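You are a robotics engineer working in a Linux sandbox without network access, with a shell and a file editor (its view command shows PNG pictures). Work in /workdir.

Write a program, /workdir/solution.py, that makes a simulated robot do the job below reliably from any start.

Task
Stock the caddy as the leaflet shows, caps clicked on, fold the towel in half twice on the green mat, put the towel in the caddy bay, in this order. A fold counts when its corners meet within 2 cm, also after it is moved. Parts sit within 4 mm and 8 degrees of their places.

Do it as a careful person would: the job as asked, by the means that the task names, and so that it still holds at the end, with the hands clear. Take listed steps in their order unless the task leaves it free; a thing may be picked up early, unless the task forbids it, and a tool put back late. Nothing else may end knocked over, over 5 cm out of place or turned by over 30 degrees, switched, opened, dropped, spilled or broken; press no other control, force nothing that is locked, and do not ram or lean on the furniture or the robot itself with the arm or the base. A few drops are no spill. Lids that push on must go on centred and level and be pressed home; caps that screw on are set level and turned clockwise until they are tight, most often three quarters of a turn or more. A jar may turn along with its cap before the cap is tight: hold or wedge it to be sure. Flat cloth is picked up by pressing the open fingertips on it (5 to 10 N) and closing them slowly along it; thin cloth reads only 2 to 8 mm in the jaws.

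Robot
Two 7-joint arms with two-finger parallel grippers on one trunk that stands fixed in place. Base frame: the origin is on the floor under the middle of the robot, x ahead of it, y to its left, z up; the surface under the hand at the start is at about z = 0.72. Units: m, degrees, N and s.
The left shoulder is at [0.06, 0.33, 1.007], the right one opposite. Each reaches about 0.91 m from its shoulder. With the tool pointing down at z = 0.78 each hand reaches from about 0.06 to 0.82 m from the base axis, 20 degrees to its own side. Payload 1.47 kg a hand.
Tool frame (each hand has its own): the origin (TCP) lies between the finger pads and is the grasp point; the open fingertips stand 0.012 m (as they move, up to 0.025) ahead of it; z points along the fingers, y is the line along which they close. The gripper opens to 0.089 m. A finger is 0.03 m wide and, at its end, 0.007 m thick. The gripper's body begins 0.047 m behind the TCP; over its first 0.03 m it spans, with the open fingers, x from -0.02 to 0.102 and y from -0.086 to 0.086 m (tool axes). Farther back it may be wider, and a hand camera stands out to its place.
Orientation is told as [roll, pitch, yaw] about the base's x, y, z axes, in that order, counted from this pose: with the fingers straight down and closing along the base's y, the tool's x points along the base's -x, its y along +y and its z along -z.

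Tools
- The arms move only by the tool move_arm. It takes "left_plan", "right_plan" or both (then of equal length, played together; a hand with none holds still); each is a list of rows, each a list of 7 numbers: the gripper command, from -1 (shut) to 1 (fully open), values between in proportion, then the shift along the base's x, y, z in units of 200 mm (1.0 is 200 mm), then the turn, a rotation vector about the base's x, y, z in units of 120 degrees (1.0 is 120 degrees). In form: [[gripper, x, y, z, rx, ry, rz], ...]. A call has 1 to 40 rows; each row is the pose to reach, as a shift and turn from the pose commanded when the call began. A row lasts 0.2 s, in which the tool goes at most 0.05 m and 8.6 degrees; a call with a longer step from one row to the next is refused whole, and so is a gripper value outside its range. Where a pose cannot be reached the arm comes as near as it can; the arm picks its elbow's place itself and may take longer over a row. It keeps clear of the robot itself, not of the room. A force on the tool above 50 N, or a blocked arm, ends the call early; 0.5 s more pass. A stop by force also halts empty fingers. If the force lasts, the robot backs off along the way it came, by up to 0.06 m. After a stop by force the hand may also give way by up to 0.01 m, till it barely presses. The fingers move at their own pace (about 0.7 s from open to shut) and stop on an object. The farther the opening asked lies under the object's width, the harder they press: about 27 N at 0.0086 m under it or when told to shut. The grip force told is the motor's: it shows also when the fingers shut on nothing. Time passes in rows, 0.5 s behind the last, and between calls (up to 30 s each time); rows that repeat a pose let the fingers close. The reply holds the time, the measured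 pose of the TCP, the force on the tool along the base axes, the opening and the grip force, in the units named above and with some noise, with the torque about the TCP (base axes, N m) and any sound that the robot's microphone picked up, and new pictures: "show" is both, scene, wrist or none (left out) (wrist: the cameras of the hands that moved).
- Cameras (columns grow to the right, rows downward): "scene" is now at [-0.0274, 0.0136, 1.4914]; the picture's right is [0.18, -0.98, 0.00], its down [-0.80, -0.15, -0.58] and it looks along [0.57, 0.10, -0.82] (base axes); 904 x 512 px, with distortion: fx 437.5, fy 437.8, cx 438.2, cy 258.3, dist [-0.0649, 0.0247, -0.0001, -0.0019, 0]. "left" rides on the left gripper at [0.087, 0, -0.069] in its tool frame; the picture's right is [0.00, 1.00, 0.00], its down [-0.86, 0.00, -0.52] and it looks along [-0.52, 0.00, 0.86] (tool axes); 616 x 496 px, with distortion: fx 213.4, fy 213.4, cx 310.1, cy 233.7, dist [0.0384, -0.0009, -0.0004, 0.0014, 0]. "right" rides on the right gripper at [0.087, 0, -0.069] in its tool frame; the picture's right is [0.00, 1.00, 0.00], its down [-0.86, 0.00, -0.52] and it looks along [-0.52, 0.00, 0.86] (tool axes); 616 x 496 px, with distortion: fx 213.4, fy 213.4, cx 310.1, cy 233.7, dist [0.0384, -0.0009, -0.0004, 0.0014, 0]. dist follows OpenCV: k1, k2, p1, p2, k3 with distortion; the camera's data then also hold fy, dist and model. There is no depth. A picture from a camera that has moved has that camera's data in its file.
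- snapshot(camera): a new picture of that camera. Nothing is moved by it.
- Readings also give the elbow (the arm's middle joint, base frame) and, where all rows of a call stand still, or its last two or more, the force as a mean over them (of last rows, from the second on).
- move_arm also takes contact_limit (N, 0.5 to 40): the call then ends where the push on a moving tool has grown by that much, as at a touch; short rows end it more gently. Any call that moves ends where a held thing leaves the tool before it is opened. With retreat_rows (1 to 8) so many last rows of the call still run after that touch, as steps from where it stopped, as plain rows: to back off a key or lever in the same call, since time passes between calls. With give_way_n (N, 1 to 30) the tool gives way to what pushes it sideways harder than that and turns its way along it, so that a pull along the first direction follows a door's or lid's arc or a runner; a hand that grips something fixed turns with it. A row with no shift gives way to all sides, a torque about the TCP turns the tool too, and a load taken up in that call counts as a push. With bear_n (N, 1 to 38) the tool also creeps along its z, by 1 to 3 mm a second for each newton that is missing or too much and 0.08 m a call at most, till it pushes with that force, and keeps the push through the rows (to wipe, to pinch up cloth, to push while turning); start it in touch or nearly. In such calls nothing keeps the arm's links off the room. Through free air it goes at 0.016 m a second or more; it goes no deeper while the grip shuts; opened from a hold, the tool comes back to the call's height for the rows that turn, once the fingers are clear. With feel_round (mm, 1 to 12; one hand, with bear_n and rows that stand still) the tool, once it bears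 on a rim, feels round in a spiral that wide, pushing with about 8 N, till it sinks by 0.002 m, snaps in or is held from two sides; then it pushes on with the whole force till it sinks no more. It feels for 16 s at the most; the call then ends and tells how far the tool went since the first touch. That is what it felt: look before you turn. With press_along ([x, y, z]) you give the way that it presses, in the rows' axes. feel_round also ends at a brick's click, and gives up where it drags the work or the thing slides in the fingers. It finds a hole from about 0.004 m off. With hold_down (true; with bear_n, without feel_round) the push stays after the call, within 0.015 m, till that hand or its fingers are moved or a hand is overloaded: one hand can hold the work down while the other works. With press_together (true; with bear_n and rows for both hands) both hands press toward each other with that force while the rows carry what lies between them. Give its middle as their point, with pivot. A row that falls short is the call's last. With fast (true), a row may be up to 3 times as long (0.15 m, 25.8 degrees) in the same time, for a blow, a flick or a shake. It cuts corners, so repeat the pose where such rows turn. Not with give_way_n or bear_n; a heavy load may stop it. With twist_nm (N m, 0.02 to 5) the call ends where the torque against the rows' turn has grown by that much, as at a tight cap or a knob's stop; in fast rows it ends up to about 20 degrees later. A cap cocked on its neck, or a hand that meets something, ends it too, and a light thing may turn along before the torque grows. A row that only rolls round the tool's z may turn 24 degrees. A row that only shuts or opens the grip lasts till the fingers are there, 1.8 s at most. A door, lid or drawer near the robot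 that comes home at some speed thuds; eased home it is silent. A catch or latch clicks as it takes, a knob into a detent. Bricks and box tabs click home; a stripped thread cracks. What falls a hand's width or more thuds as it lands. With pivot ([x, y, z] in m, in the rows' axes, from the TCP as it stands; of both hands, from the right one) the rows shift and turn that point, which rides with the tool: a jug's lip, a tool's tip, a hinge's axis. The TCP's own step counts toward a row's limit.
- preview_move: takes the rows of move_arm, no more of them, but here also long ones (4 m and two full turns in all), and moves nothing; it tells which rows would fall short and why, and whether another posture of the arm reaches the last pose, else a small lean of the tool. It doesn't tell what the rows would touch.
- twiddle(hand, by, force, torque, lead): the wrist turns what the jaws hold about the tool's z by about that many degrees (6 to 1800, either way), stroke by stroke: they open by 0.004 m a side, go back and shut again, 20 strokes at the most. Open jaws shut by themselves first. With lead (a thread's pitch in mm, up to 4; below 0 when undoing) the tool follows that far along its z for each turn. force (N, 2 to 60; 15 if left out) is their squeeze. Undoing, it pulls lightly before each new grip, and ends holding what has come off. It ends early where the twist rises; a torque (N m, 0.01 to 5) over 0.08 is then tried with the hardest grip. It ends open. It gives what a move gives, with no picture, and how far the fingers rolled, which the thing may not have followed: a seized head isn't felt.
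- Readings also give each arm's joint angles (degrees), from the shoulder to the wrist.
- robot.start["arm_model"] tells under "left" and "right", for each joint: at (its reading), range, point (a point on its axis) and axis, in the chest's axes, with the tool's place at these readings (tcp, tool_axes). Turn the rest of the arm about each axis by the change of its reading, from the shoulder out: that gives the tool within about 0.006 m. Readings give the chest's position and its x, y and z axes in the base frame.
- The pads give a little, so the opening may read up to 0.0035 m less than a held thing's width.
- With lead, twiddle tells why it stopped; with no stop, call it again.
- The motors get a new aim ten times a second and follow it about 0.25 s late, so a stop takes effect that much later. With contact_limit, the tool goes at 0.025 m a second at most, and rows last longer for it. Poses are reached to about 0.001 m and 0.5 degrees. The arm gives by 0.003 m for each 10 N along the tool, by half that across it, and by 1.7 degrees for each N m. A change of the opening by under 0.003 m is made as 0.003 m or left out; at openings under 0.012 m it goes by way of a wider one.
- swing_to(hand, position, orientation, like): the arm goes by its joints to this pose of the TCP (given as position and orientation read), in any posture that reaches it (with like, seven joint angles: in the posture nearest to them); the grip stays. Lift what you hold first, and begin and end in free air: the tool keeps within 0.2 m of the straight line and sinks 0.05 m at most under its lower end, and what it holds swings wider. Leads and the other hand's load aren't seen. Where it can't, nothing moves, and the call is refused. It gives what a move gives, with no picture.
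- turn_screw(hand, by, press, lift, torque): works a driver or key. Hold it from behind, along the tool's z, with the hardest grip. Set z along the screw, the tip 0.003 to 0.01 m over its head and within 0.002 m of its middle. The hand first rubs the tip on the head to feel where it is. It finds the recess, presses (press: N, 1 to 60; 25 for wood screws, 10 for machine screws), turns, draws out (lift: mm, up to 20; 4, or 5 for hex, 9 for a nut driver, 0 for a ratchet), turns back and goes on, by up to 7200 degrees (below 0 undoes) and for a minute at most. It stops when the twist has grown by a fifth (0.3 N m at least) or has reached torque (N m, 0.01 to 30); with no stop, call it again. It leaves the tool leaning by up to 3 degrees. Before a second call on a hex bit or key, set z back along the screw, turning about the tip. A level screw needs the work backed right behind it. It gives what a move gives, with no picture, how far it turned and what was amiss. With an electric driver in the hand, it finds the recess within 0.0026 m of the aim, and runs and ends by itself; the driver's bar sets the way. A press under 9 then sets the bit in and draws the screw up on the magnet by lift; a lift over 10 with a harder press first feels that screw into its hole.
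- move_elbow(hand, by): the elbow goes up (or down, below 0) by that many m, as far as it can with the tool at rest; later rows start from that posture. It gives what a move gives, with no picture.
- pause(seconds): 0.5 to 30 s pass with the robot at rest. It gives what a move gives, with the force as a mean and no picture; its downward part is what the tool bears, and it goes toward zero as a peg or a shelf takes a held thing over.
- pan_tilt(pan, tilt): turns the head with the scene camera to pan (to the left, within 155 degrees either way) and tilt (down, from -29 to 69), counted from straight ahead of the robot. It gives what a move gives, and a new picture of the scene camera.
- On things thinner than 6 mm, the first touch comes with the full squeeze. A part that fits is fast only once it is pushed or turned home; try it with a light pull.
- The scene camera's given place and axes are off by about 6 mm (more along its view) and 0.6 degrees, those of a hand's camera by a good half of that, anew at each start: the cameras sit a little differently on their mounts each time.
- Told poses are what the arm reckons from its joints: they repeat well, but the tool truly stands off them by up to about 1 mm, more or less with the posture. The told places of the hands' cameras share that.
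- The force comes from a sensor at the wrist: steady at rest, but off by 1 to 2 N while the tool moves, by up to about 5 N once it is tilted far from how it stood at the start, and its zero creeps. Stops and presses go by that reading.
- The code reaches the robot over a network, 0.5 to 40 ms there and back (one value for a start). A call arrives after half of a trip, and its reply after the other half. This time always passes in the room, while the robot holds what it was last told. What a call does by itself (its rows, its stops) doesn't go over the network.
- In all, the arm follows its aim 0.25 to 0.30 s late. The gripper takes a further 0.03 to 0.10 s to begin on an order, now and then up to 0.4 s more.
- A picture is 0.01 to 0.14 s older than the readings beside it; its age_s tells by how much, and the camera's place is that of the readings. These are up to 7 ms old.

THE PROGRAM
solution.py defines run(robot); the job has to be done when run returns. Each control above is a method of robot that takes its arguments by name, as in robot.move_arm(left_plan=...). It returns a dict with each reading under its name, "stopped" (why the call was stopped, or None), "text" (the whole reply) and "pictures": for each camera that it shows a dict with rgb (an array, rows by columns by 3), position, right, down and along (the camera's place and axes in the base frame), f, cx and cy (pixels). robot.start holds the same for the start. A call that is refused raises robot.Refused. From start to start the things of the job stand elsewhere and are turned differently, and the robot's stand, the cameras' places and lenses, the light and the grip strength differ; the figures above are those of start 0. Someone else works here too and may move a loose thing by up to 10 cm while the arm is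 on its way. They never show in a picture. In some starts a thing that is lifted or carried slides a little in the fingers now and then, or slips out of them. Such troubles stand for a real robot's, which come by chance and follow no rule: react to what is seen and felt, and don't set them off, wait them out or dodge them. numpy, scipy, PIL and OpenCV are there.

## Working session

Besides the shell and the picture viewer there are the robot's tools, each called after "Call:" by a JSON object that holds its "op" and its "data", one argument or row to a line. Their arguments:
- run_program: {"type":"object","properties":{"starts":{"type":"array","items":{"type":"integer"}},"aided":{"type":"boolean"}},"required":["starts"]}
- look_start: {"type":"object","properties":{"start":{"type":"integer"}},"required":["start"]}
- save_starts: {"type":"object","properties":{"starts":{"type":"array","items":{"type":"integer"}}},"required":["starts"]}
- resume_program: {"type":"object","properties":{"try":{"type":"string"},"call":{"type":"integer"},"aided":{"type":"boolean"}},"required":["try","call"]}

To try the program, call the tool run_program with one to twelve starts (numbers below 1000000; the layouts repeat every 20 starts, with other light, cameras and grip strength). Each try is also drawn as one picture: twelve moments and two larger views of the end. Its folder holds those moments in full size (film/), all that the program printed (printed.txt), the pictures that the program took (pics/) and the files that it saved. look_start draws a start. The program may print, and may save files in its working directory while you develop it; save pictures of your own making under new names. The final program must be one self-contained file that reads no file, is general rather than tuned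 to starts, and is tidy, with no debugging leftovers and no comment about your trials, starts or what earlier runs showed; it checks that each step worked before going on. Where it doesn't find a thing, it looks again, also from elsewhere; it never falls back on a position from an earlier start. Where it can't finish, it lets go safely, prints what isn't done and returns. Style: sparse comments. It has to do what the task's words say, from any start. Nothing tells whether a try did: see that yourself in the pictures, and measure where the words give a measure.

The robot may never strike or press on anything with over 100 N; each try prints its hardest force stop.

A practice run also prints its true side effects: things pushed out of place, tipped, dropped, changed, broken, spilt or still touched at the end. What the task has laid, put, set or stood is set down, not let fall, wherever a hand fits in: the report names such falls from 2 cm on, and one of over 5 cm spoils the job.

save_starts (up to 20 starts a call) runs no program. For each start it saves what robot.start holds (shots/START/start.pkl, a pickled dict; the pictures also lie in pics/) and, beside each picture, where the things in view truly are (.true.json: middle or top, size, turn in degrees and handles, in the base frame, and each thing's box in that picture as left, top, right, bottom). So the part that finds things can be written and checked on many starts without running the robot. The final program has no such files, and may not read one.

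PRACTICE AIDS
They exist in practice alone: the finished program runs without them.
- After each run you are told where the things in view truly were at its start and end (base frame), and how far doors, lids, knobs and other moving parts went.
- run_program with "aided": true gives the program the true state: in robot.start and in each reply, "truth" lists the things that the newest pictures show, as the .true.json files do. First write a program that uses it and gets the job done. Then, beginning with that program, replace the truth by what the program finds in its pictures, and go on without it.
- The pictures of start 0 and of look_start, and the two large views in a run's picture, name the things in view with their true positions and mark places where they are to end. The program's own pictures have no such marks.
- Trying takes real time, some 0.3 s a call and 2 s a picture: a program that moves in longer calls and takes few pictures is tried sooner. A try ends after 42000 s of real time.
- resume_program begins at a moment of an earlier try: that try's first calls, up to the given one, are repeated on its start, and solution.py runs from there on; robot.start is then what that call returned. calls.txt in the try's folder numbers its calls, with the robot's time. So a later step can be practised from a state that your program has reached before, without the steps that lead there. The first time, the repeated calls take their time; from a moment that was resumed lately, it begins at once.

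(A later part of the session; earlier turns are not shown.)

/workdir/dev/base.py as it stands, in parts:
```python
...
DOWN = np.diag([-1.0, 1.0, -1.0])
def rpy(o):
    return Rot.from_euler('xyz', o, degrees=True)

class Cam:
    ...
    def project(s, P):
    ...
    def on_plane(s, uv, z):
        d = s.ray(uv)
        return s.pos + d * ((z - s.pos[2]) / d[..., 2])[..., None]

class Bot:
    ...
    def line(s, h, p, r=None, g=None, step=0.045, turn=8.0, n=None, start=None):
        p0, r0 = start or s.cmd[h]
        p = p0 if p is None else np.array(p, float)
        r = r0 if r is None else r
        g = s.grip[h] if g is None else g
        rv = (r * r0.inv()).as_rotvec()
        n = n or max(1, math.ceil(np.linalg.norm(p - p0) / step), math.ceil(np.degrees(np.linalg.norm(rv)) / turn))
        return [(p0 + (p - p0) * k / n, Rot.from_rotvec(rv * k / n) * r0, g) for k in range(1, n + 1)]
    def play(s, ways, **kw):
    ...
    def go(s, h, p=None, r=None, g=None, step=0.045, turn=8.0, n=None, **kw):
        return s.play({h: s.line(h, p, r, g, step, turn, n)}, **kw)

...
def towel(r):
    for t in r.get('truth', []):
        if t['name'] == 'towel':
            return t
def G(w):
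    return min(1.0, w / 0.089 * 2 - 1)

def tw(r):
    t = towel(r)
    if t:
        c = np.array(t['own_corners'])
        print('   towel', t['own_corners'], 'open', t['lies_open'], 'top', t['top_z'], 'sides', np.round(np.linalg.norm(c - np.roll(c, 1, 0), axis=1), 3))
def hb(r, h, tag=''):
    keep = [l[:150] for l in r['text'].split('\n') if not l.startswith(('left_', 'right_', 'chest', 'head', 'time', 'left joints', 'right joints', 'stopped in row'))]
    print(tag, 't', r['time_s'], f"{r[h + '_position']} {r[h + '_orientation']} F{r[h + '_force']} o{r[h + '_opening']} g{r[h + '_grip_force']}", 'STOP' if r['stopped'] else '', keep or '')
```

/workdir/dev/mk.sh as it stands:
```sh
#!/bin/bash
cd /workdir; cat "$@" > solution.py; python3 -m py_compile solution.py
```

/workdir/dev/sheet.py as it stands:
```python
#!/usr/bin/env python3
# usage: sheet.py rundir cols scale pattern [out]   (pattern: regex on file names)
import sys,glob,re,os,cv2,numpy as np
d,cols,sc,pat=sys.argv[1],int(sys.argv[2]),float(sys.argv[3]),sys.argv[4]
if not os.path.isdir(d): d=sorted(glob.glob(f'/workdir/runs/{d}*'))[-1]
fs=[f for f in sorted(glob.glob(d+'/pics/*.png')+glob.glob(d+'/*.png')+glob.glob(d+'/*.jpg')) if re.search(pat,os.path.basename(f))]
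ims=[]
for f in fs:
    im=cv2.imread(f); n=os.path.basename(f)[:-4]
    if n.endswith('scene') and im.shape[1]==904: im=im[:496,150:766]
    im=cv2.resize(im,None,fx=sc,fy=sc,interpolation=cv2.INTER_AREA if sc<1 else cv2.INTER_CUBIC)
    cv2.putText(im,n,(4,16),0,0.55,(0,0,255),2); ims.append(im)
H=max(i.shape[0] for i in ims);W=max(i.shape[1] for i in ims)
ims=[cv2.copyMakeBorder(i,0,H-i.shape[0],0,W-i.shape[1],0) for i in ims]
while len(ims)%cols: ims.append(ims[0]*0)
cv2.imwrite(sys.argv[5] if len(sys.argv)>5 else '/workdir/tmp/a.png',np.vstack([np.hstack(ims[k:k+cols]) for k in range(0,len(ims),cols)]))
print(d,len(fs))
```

View /workdir/tmp/a.png

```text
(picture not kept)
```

```bash
cd /workdir
cat > dev/kin.py <<'EOF'

class Chain:
    def __init__(s, model, chest):
        s.at = np.radians(model['at'])
        s.lo, s.hi = np.radians(model['range']).T
        s.pt = np.array(model['point']) + chest
        s.ax = np.array(model['axis'])
        s.ax /= np.linalg.norm(s.ax, axis=1)[:, None]
        s.tcp = np.array(model['tcp']) + chest
        s.tool = Rot.from_matrix(np.array(model['tool_axes']).T).as_matrix()
        s.skew = np.array([np.cross(np.eye(3), a) for a in s.ax])
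    def forward(s, q):
        R, t, pts, axs = np.eye(3), np.zeros(3), [], []
        for a, K, p, d in zip(s.ax, s.skew, s.pt, q - s.at):
            pts.append(R @ p + t); axs.append(R @ a)
            T = np.eye(3) + math.sin(d) * K + (1 - math.cos(d)) * K @ K
            t = t + R @ (p - T @ p); R = R @ T
        return R @ s.tcp + t, R @ s.tool, np.array(pts), np.array(axs)
    def solve(s, p, R, q, n=60, margin=0.05):
        q = np.array(q, float)
        for _ in range(n):
            x, M, pts, axs = s.forward(q)
            e = np.r_[p - x, 0.3 * cv2.Rodrigues(R @ M.T)[0].ravel()]
            if np.linalg.norm(e) < 3e-4:
                return q
            J = np.c_[np.cross(axs, x - pts), 0.3 * axs].T
            dq = J.T @ np.linalg.solve(J @ J.T + 2e-4 * np.eye(6), e)
            q = np.clip(q + dq * min(1, 0.3 / np.abs(dq).max()), s.lo + margin, s.hi - margin)
        return None
EOF
cat dev/base.py dev/kin.py > tmp/k.py; cat >> tmp/k.py <<'EOF'
import pickle
s=pickle.load(open('/workdir/shots/0/start.pkl','rb'))
c=Chain(s['arm_model']['right'],np.array(s['chest position']))
print(c.forward(np.radians([12.8, 57.0, -5.9, 49.3, -4.4, 34.5, -166.0]))[0], c.forward(np.radians([20.1, 70.5, -9.1, 24.7, -5.8, 47.1, -157.6]))[0])
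for z in (0.745,0.85,0.95,1.05,1.2):
    out=[]
    for tilt in (0,10,20,30,45,60,90):
        q=c.at; best=0
        for d in np.arange(0.45,1.0,0.01):
            R=(rpy([0,-tilt,0])*rpy([0,0,-60])).as_matrix()@DOWN
            q2=c.solve(np.array([0.06+d,-0.33,z]),R,q,n=100)
            if q2 is None or q2[3]<np.radians(26):
                if best: break
                continue
            q=q2;best=d
        out.append(round(float(best),2))
    print(z,out)
EOF
python3 tmp/k.py; cat runs/004_start2/calls.txt | head -12
```

```text
[ 0.8899329  -0.2001575   0.96078224] [ 0.88177807 -0.09958449  0.95949031]
0.745 [0.72, 0.76, 0.8, 0.83, 0.86, 0.86, 0.79]
0.85 [0.71, 0.76, 0.8, 0.83, 0.87, 0.89, 0.86]
0.95 [0.69, 0.74, 0.78, 0.82, 0.87, 0.9, 0.88]
1.05 [0.65, 0.7, 0.75, 0.8, 0.85, 0.89, 0.89]
1.2 [0.55, 0.61, 0.66, 0.72, 0.79, 0.85, 0.88]
1 1.4 s move_arm
2 3.3 s move_arm
3 4.2 s move_arm
4 5.6 s move_arm
5 6.7 s move_arm
6 13.4 s move_arm
7 14.4 s move_arm
8 17.0 s move_arm
9 20.5 s move_arm
10 22.6 s move_arm
11 24.7 s move_arm
12 26.9 s move_arm
```

```bash
cd /workdir && cat > dev/cl.py <<'EOF'

def yawp(yaw, tilt=0, heading=0):
    ax = np.array([math.sin(math.radians(heading)), -math.cos(math.radians(heading)), 0])
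    return Rot.from_rotvec(ax * math.radians(tilt)) * rpy([0, 0, yaw])

def own(b, h='left'):
    r = b.r.snapshot(camera='scene')
    tw(r)
    return np.array(towel(r)['own_corners'])

def pinch(b, spots, w0=0.035, force=7, n=3, show='wrist'):
    tip = lambda R: R.apply([0, 0, -0.022])
    b.play({h: b.line(h, np.r_[p[:2], 0.79] - tip(R), R, G(w0)) for h, (p, R) in spots.items()})
    b.play({h: b.line(h, np.r_[p[:2], 0.737] - tip(R), R, G(w0)) for h, (p, R) in spots.items()})
    for h, (p, R) in spots.items():
        r = b.go(h, np.r_[p[:2], 0.705] - tip(R), n=6, contact_limit=4)
    r = b.play({h: [(*b.cmd[h], G(w0))] * 3 for h in spots}, bear_n=force)
    r = b.play({h: [(*b.cmd[h], G(w)) for w in list(np.linspace(w0, 0, n)) + [0]] for h in spots}, bear_n=force, show=show)
    for h in spots:
        hb(r, h, 'pinch ' + h)
    return all(r[h + '_opening'] > 0.001 for h in spots)

def both(b, pl, pr, Rl=None, Rr=None, step=0.04, **kw):
    n = max(len(b.line('left', pl, Rl, step=step)), len(b.line('right', pr, Rr, step=step)))
    return b.play({'left': b.line('left', pl, Rl, n=n), 'right': b.line('right', pr, Rr, n=n)}, **kw)
EOF
cat > dev/e3.py <<'EOF'

def run(robot):
    b = Bot(robot)
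    r = b.go('left', [0.56, 0.12, 1.2], rpy([0, 0, 0]))
    r = b.go('left', [0.56, 0.12, 1.155])
    r = b.play({'left': [(np.array([0.56, 0.12 + 0.40 * math.sin(a), 0.76 + 0.39 * math.cos(a) ** 1.3]), rpy([0, 0, 0]), -1) for a in np.linspace(0.08, math.pi / 2 - 1e-3, 20)]}, show='both'); hb(r, 'left', 'laid')
    c = own(b)
    d = (c[2] - c[0])[:2]; d /= np.linalg.norm(d)
    pinch(b, {'right': (c[0][:2] + d * 0.025, rpy([0, 0, -90]))})
    r = both(b, [0.6, 0.42, 1.05], [0.6, 0.10, 1.05], Rr=yawp(-90, 25, 45), show='both'); tw(r)
    for s in (0.35, 0.37, 0.38, 0.39, 0.40, 0.41):
        r = both(b, [0.6, 0.26 + s / 2, 1.05], [0.6, 0.26 - s / 2, 1.05]); 
        r = b.last = robot.pause(seconds=0.5); print(s, r['left_force'], r['right_force'], r['left_opening'], r['right_opening'])
        if r['right_force'][1] - r['left_force'][1] > 4: break
    own(b)
EOF
dev/mk.sh dev/base.py dev/cl.py dev/e3.py
```

```text
(no output)
```

Call:
{"op": "resume_program", "data": {
  "try": "004_start2",
  "call": 8,
  "aided": true
}}

```text
start 2: the program ran to its end; ended at 43 s after 23 calls; force stops 0; side effects: kit towel is still touched; picture: runs/005_start2/film.png
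truly, at the start (base frame, m): cleaning caddy middle [0.645, -0.17, 0.738], turned -88.0 degrees; air duster can middle [0.42, 0.004, 0.8], turned -12.0 degrees; wipes pot middle [0.436, -0.22, 0.761], turned 5.0 degrees; blue spray bottle middle [0.393, -0.152, 0.772], turned -2.0 degrees; green spray bottle middle [0.479, -0.127, 0.772], turned -2.0 degrees; swab tube middle [0.351, -0.301, 0.759], turned 92.0 degrees; keyboard brush middle [0.384, -0.356, 0.76], turned -135.0 degrees; label remover bottle middle [0.39, -0.065, 0.757], turned 38.0 degrees; blue spray cap middle [0.34, -0.101, 0.733], turned 177.0 degrees; green spray cap middle [0.37, -0.242, 0.733], turned -146.0 degrees; red spray cap middle [0.327, -0.353, 0.733], turned -12.0 degrees; teal pot lid middle [0.472, -0.326, 0.728], turned -70.0 degrees; towel middle [0.505, 0.295, 0.74], its own corners [[0.535, 0.346, 0.723], [0.598, 0.261, 0.76], [0.581, 0.204, 0.723], [0.371, 0.29, 0.723]], 30% lying open; green mat top [0.56, 0.25, 0.722], turned -90.0 degrees; caddy bay top [0.643, -0.1, 0.725], turned -88.0 degrees
truly, at the end (base frame, m): cleaning caddy middle [0.645, -0.17, 0.738], turned -88.0 degrees; air duster can middle [0.42, 0.004, 0.8], turned -12.0 degrees; wipes pot middle [0.436, -0.22, 0.761], turned 5.0 degrees; blue spray bottle middle [0.393, -0.152, 0.772], turned -2.0 degrees; green spray bottle middle [0.479, -0.127, 0.772], turned -2.0 degrees; label remover bottle middle [0.39, -0.065, 0.757], turned 38.0 degrees; blue spray cap middle [0.34, -0.101, 0.733], turned 177.0 degrees; teal pot lid middle [0.472, -0.326, 0.728], turned -70.0 degrees; towel middle [0.557, 0.324, 0.853], its own corners [[0.597, 0.181, 0.724], [0.534, 0.308, 0.743], [0.603, 0.352, 1.049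], [0.548, 0.313, 0.793]], 12% lying open; green mat top [0.56, 0.25, 0.722], turned -90.0 degrees; leaflet middle [0.968, -0.036, 0.853], turned -87.0 degrees
laid t 21.0 [0.5568, 0.2915, 1.1009] [0.1, 0.1, 0.4] F[0.4, -0.2, 0.0] o0.0024 g8.3  ['left hand out of reach, approached as far as the arm can: row 6 (row 6: joint 3, 7 at its end (1 is at the shoulder); short by 0.012 m and 0.0 degrees']
   towel [[0.601, 0.149, 0.723], [0.521, 0.254, 0.766], [0.587, 0.287, 1.072], [0.531, 0.255, 0.817]] open 0.1 top 1.081 sides [0.158 0.139 0.315 0.263]
pinch right t 31.6 [0.5925, 0.1647, 0.7544] [0.4, 0.4, -88.2] F[0.0, 0.1, 0.0] o0.0 g19.6  
   towel [[0.599, 0.173, 0.723], [0.528, 0.272, 0.761], [0.589, 0.293, 1.069], [0.538, 0.273, 0.813]] open 0.1 top 1.078 sides [0.148 0.128 0.315 0.262]
0.35 [0.1, 0.3, -0.1] [-0.1, 0.4, -0.2] 0.0024 0.0
0.37 [-0.1, 0.2, -0.1] [0.0, -0.1, 0.1] 0.0024 0.0
0.38 [0.0, 0.1, -0.3] [0.0, -0.2, 0.2] 0.0024 0.0
0.39 [0.2, 0.4, -0.6] [-0.1, 0.1, 0.1] 0.0024 0.0
0.4 [0.1, 0.4, 0.0] [-0.2, 0.4, 0.3] 0.0024 0.0
0.41 [0.2, 0.1, -0.4] [0.0, 0.1, 0.3] 0.0024 0.0
   towel [[0.597, 0.181, 0.724], [0.534, 0.308, 0.743], [0.603, 0.352, 1.049], [0.548, 0.313, 0.793]] open 0.12 top 1.057 sides [0.157 0.143 0.317 0.265]
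```

```bash
cd /workdir; d=$(ls -d runs/* | tail -1); dev/sheet.py $d 4 0.7 '^(?!000)\d\d\d'
```

```text
runs/005_start2 10
```

View /workdir/tmp/a.png

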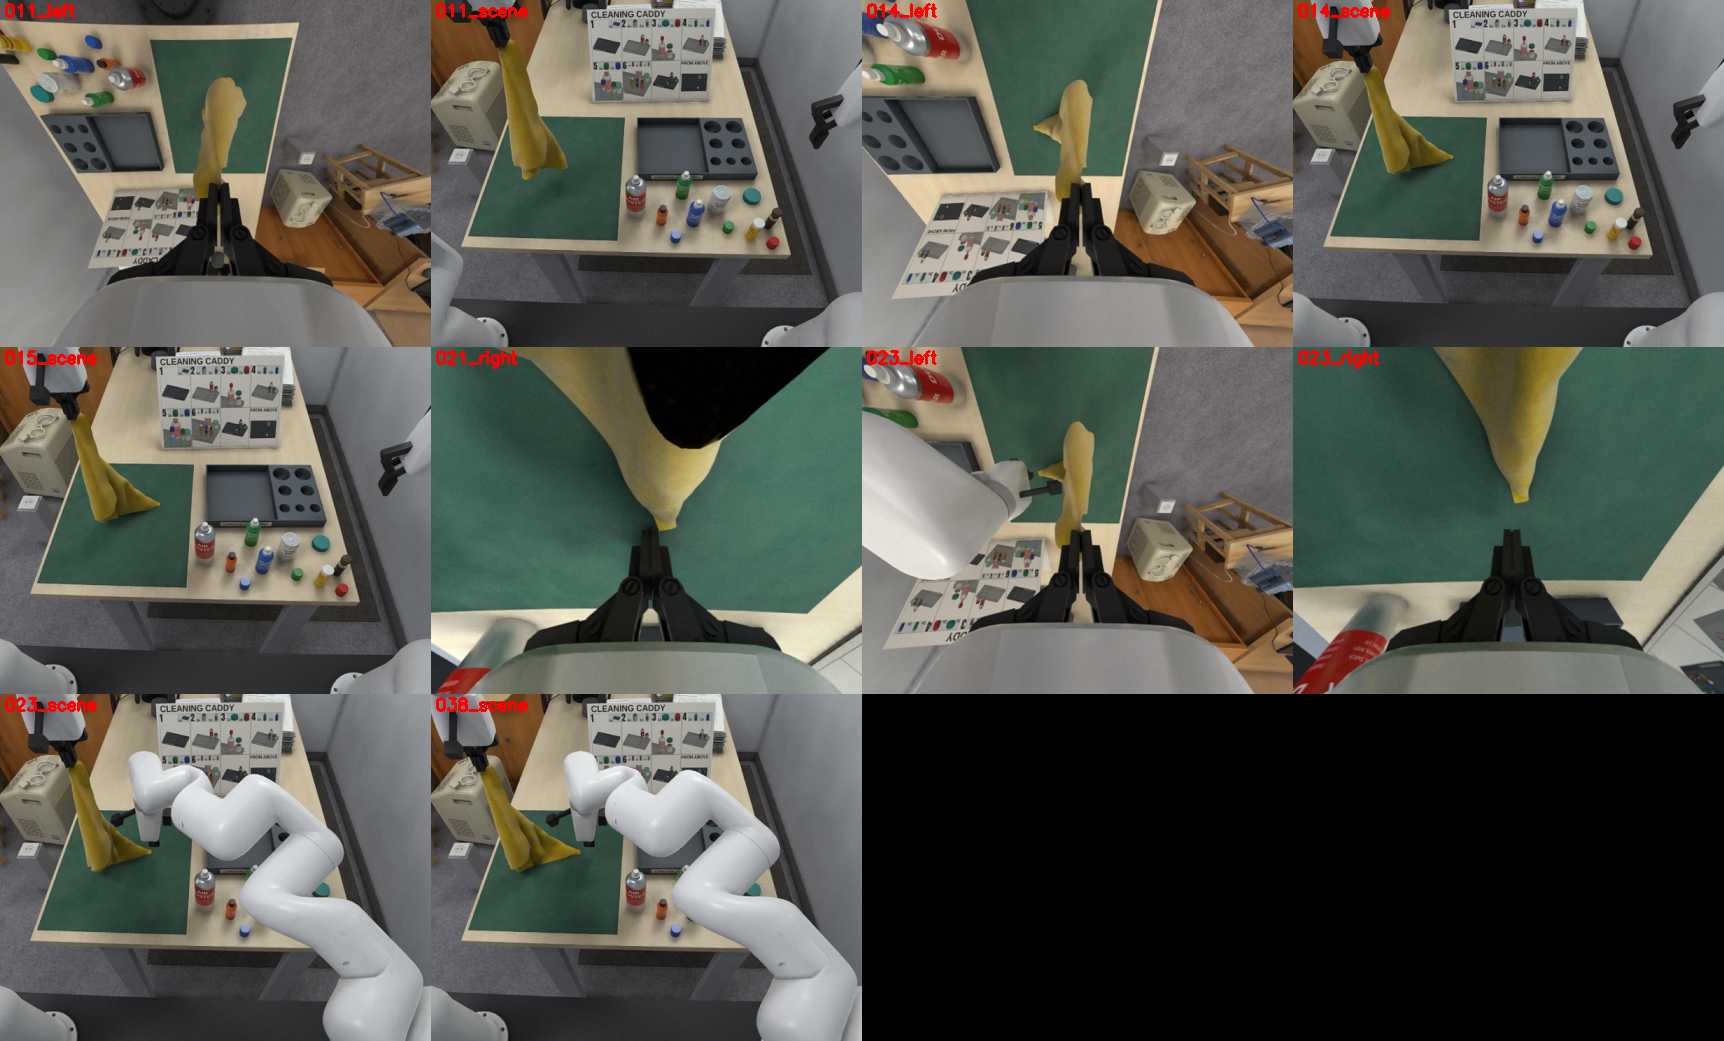

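```bash
cd /workdir && cat > dev/util.py <<'EOF'
import sys,json,glob,pickle,os
sys.path.insert(0,'/workdir/dev')
from base import *
def load(path):
    p=json.load(open(path[:-4]+'.json')); p['rgb']=cv2.imread(path)[...,::-1].copy(); return p
def ortho(c,x0,x1,y0,y1,z,res):
    X,Y=np.meshgrid(np.arange(x1,x0,-res),np.arange(y1,y0,-res),indexing='ij')
    uv=c.project(np.stack([X,Y,np.full_like(X,z)],-1)).astype(np.float32)
    return cv2.remap(c.rgb,uv[...,0],uv[...,1],cv2.INTER_CUBIC)
def save(n,im): cv2.imwrite('/workdir/tmp/'+n+'.png',np.ascontiguousarray(im[...,::-1]) if im.ndim==3 else im)
EOF
python3 - <<'EOF'
import sys; sys.path.insert(0,'/workdir/dev')
from util import *
ims=[]
for n in (14,16):
    c=Cam(load(f'/workdir/runs/002_start2/pics/{n:03d}_right.png'))
    a=np.radians(2); 
    U,V=np.meshgrid(np.arange(0.13,-0.13,-0.0004),np.arange(0.0,-0.2,-0.0004),indexing='ij')
    P=np.stack([0.645+U*np.cos(a)-V*np.sin(a),-0.17+U*np.sin(a)+V*np.cos(a),np.full_like(U,0.756)],-1)
    uv=c.project(P).astype(np.float32); im=cv2.remap(c.rgb,uv[...,0],uv[...,1],cv2.INTER_CUBIC)
    im=np.clip(im*2.0,0,255).astype(np.uint8)
    for k in range(0,650,25): im[k,::5]=255
    for k in range(0,500,25): im[::5,k]=255
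    ims.append(im)
save('a',np.hstack(ims))
s=pickle.load(open('/workdir/shots/0/start.pkl','rb')); c=Cam(s['pictures']['scene'])
print('wall0',c.on_plane([[712,480],[690,380],[668,250]],0.0), c.on_plane([[642,393]],0.72))
s=pickle.load(open('/workdir/shots/2/start.pkl','rb')); c=Cam(s['pictures']['scene'])
print('wall2',c.on_plane([[715,944-512],[690,850-512]],0.0))
EOF
```

```text
wall0 [[ 0.32586071 -0.8028437   0.        ]
 [ 0.65250435 -0.77680177  0.        ]
 [ 1.23614157 -0.76550612  0.        ]] [[ 0.28450106 -0.30383375  0.72      ]]
wall2 [[ 0.35788387 -0.88408961  0.        ]
 [ 0.69081779 -0.8928175   0.        ]]
```

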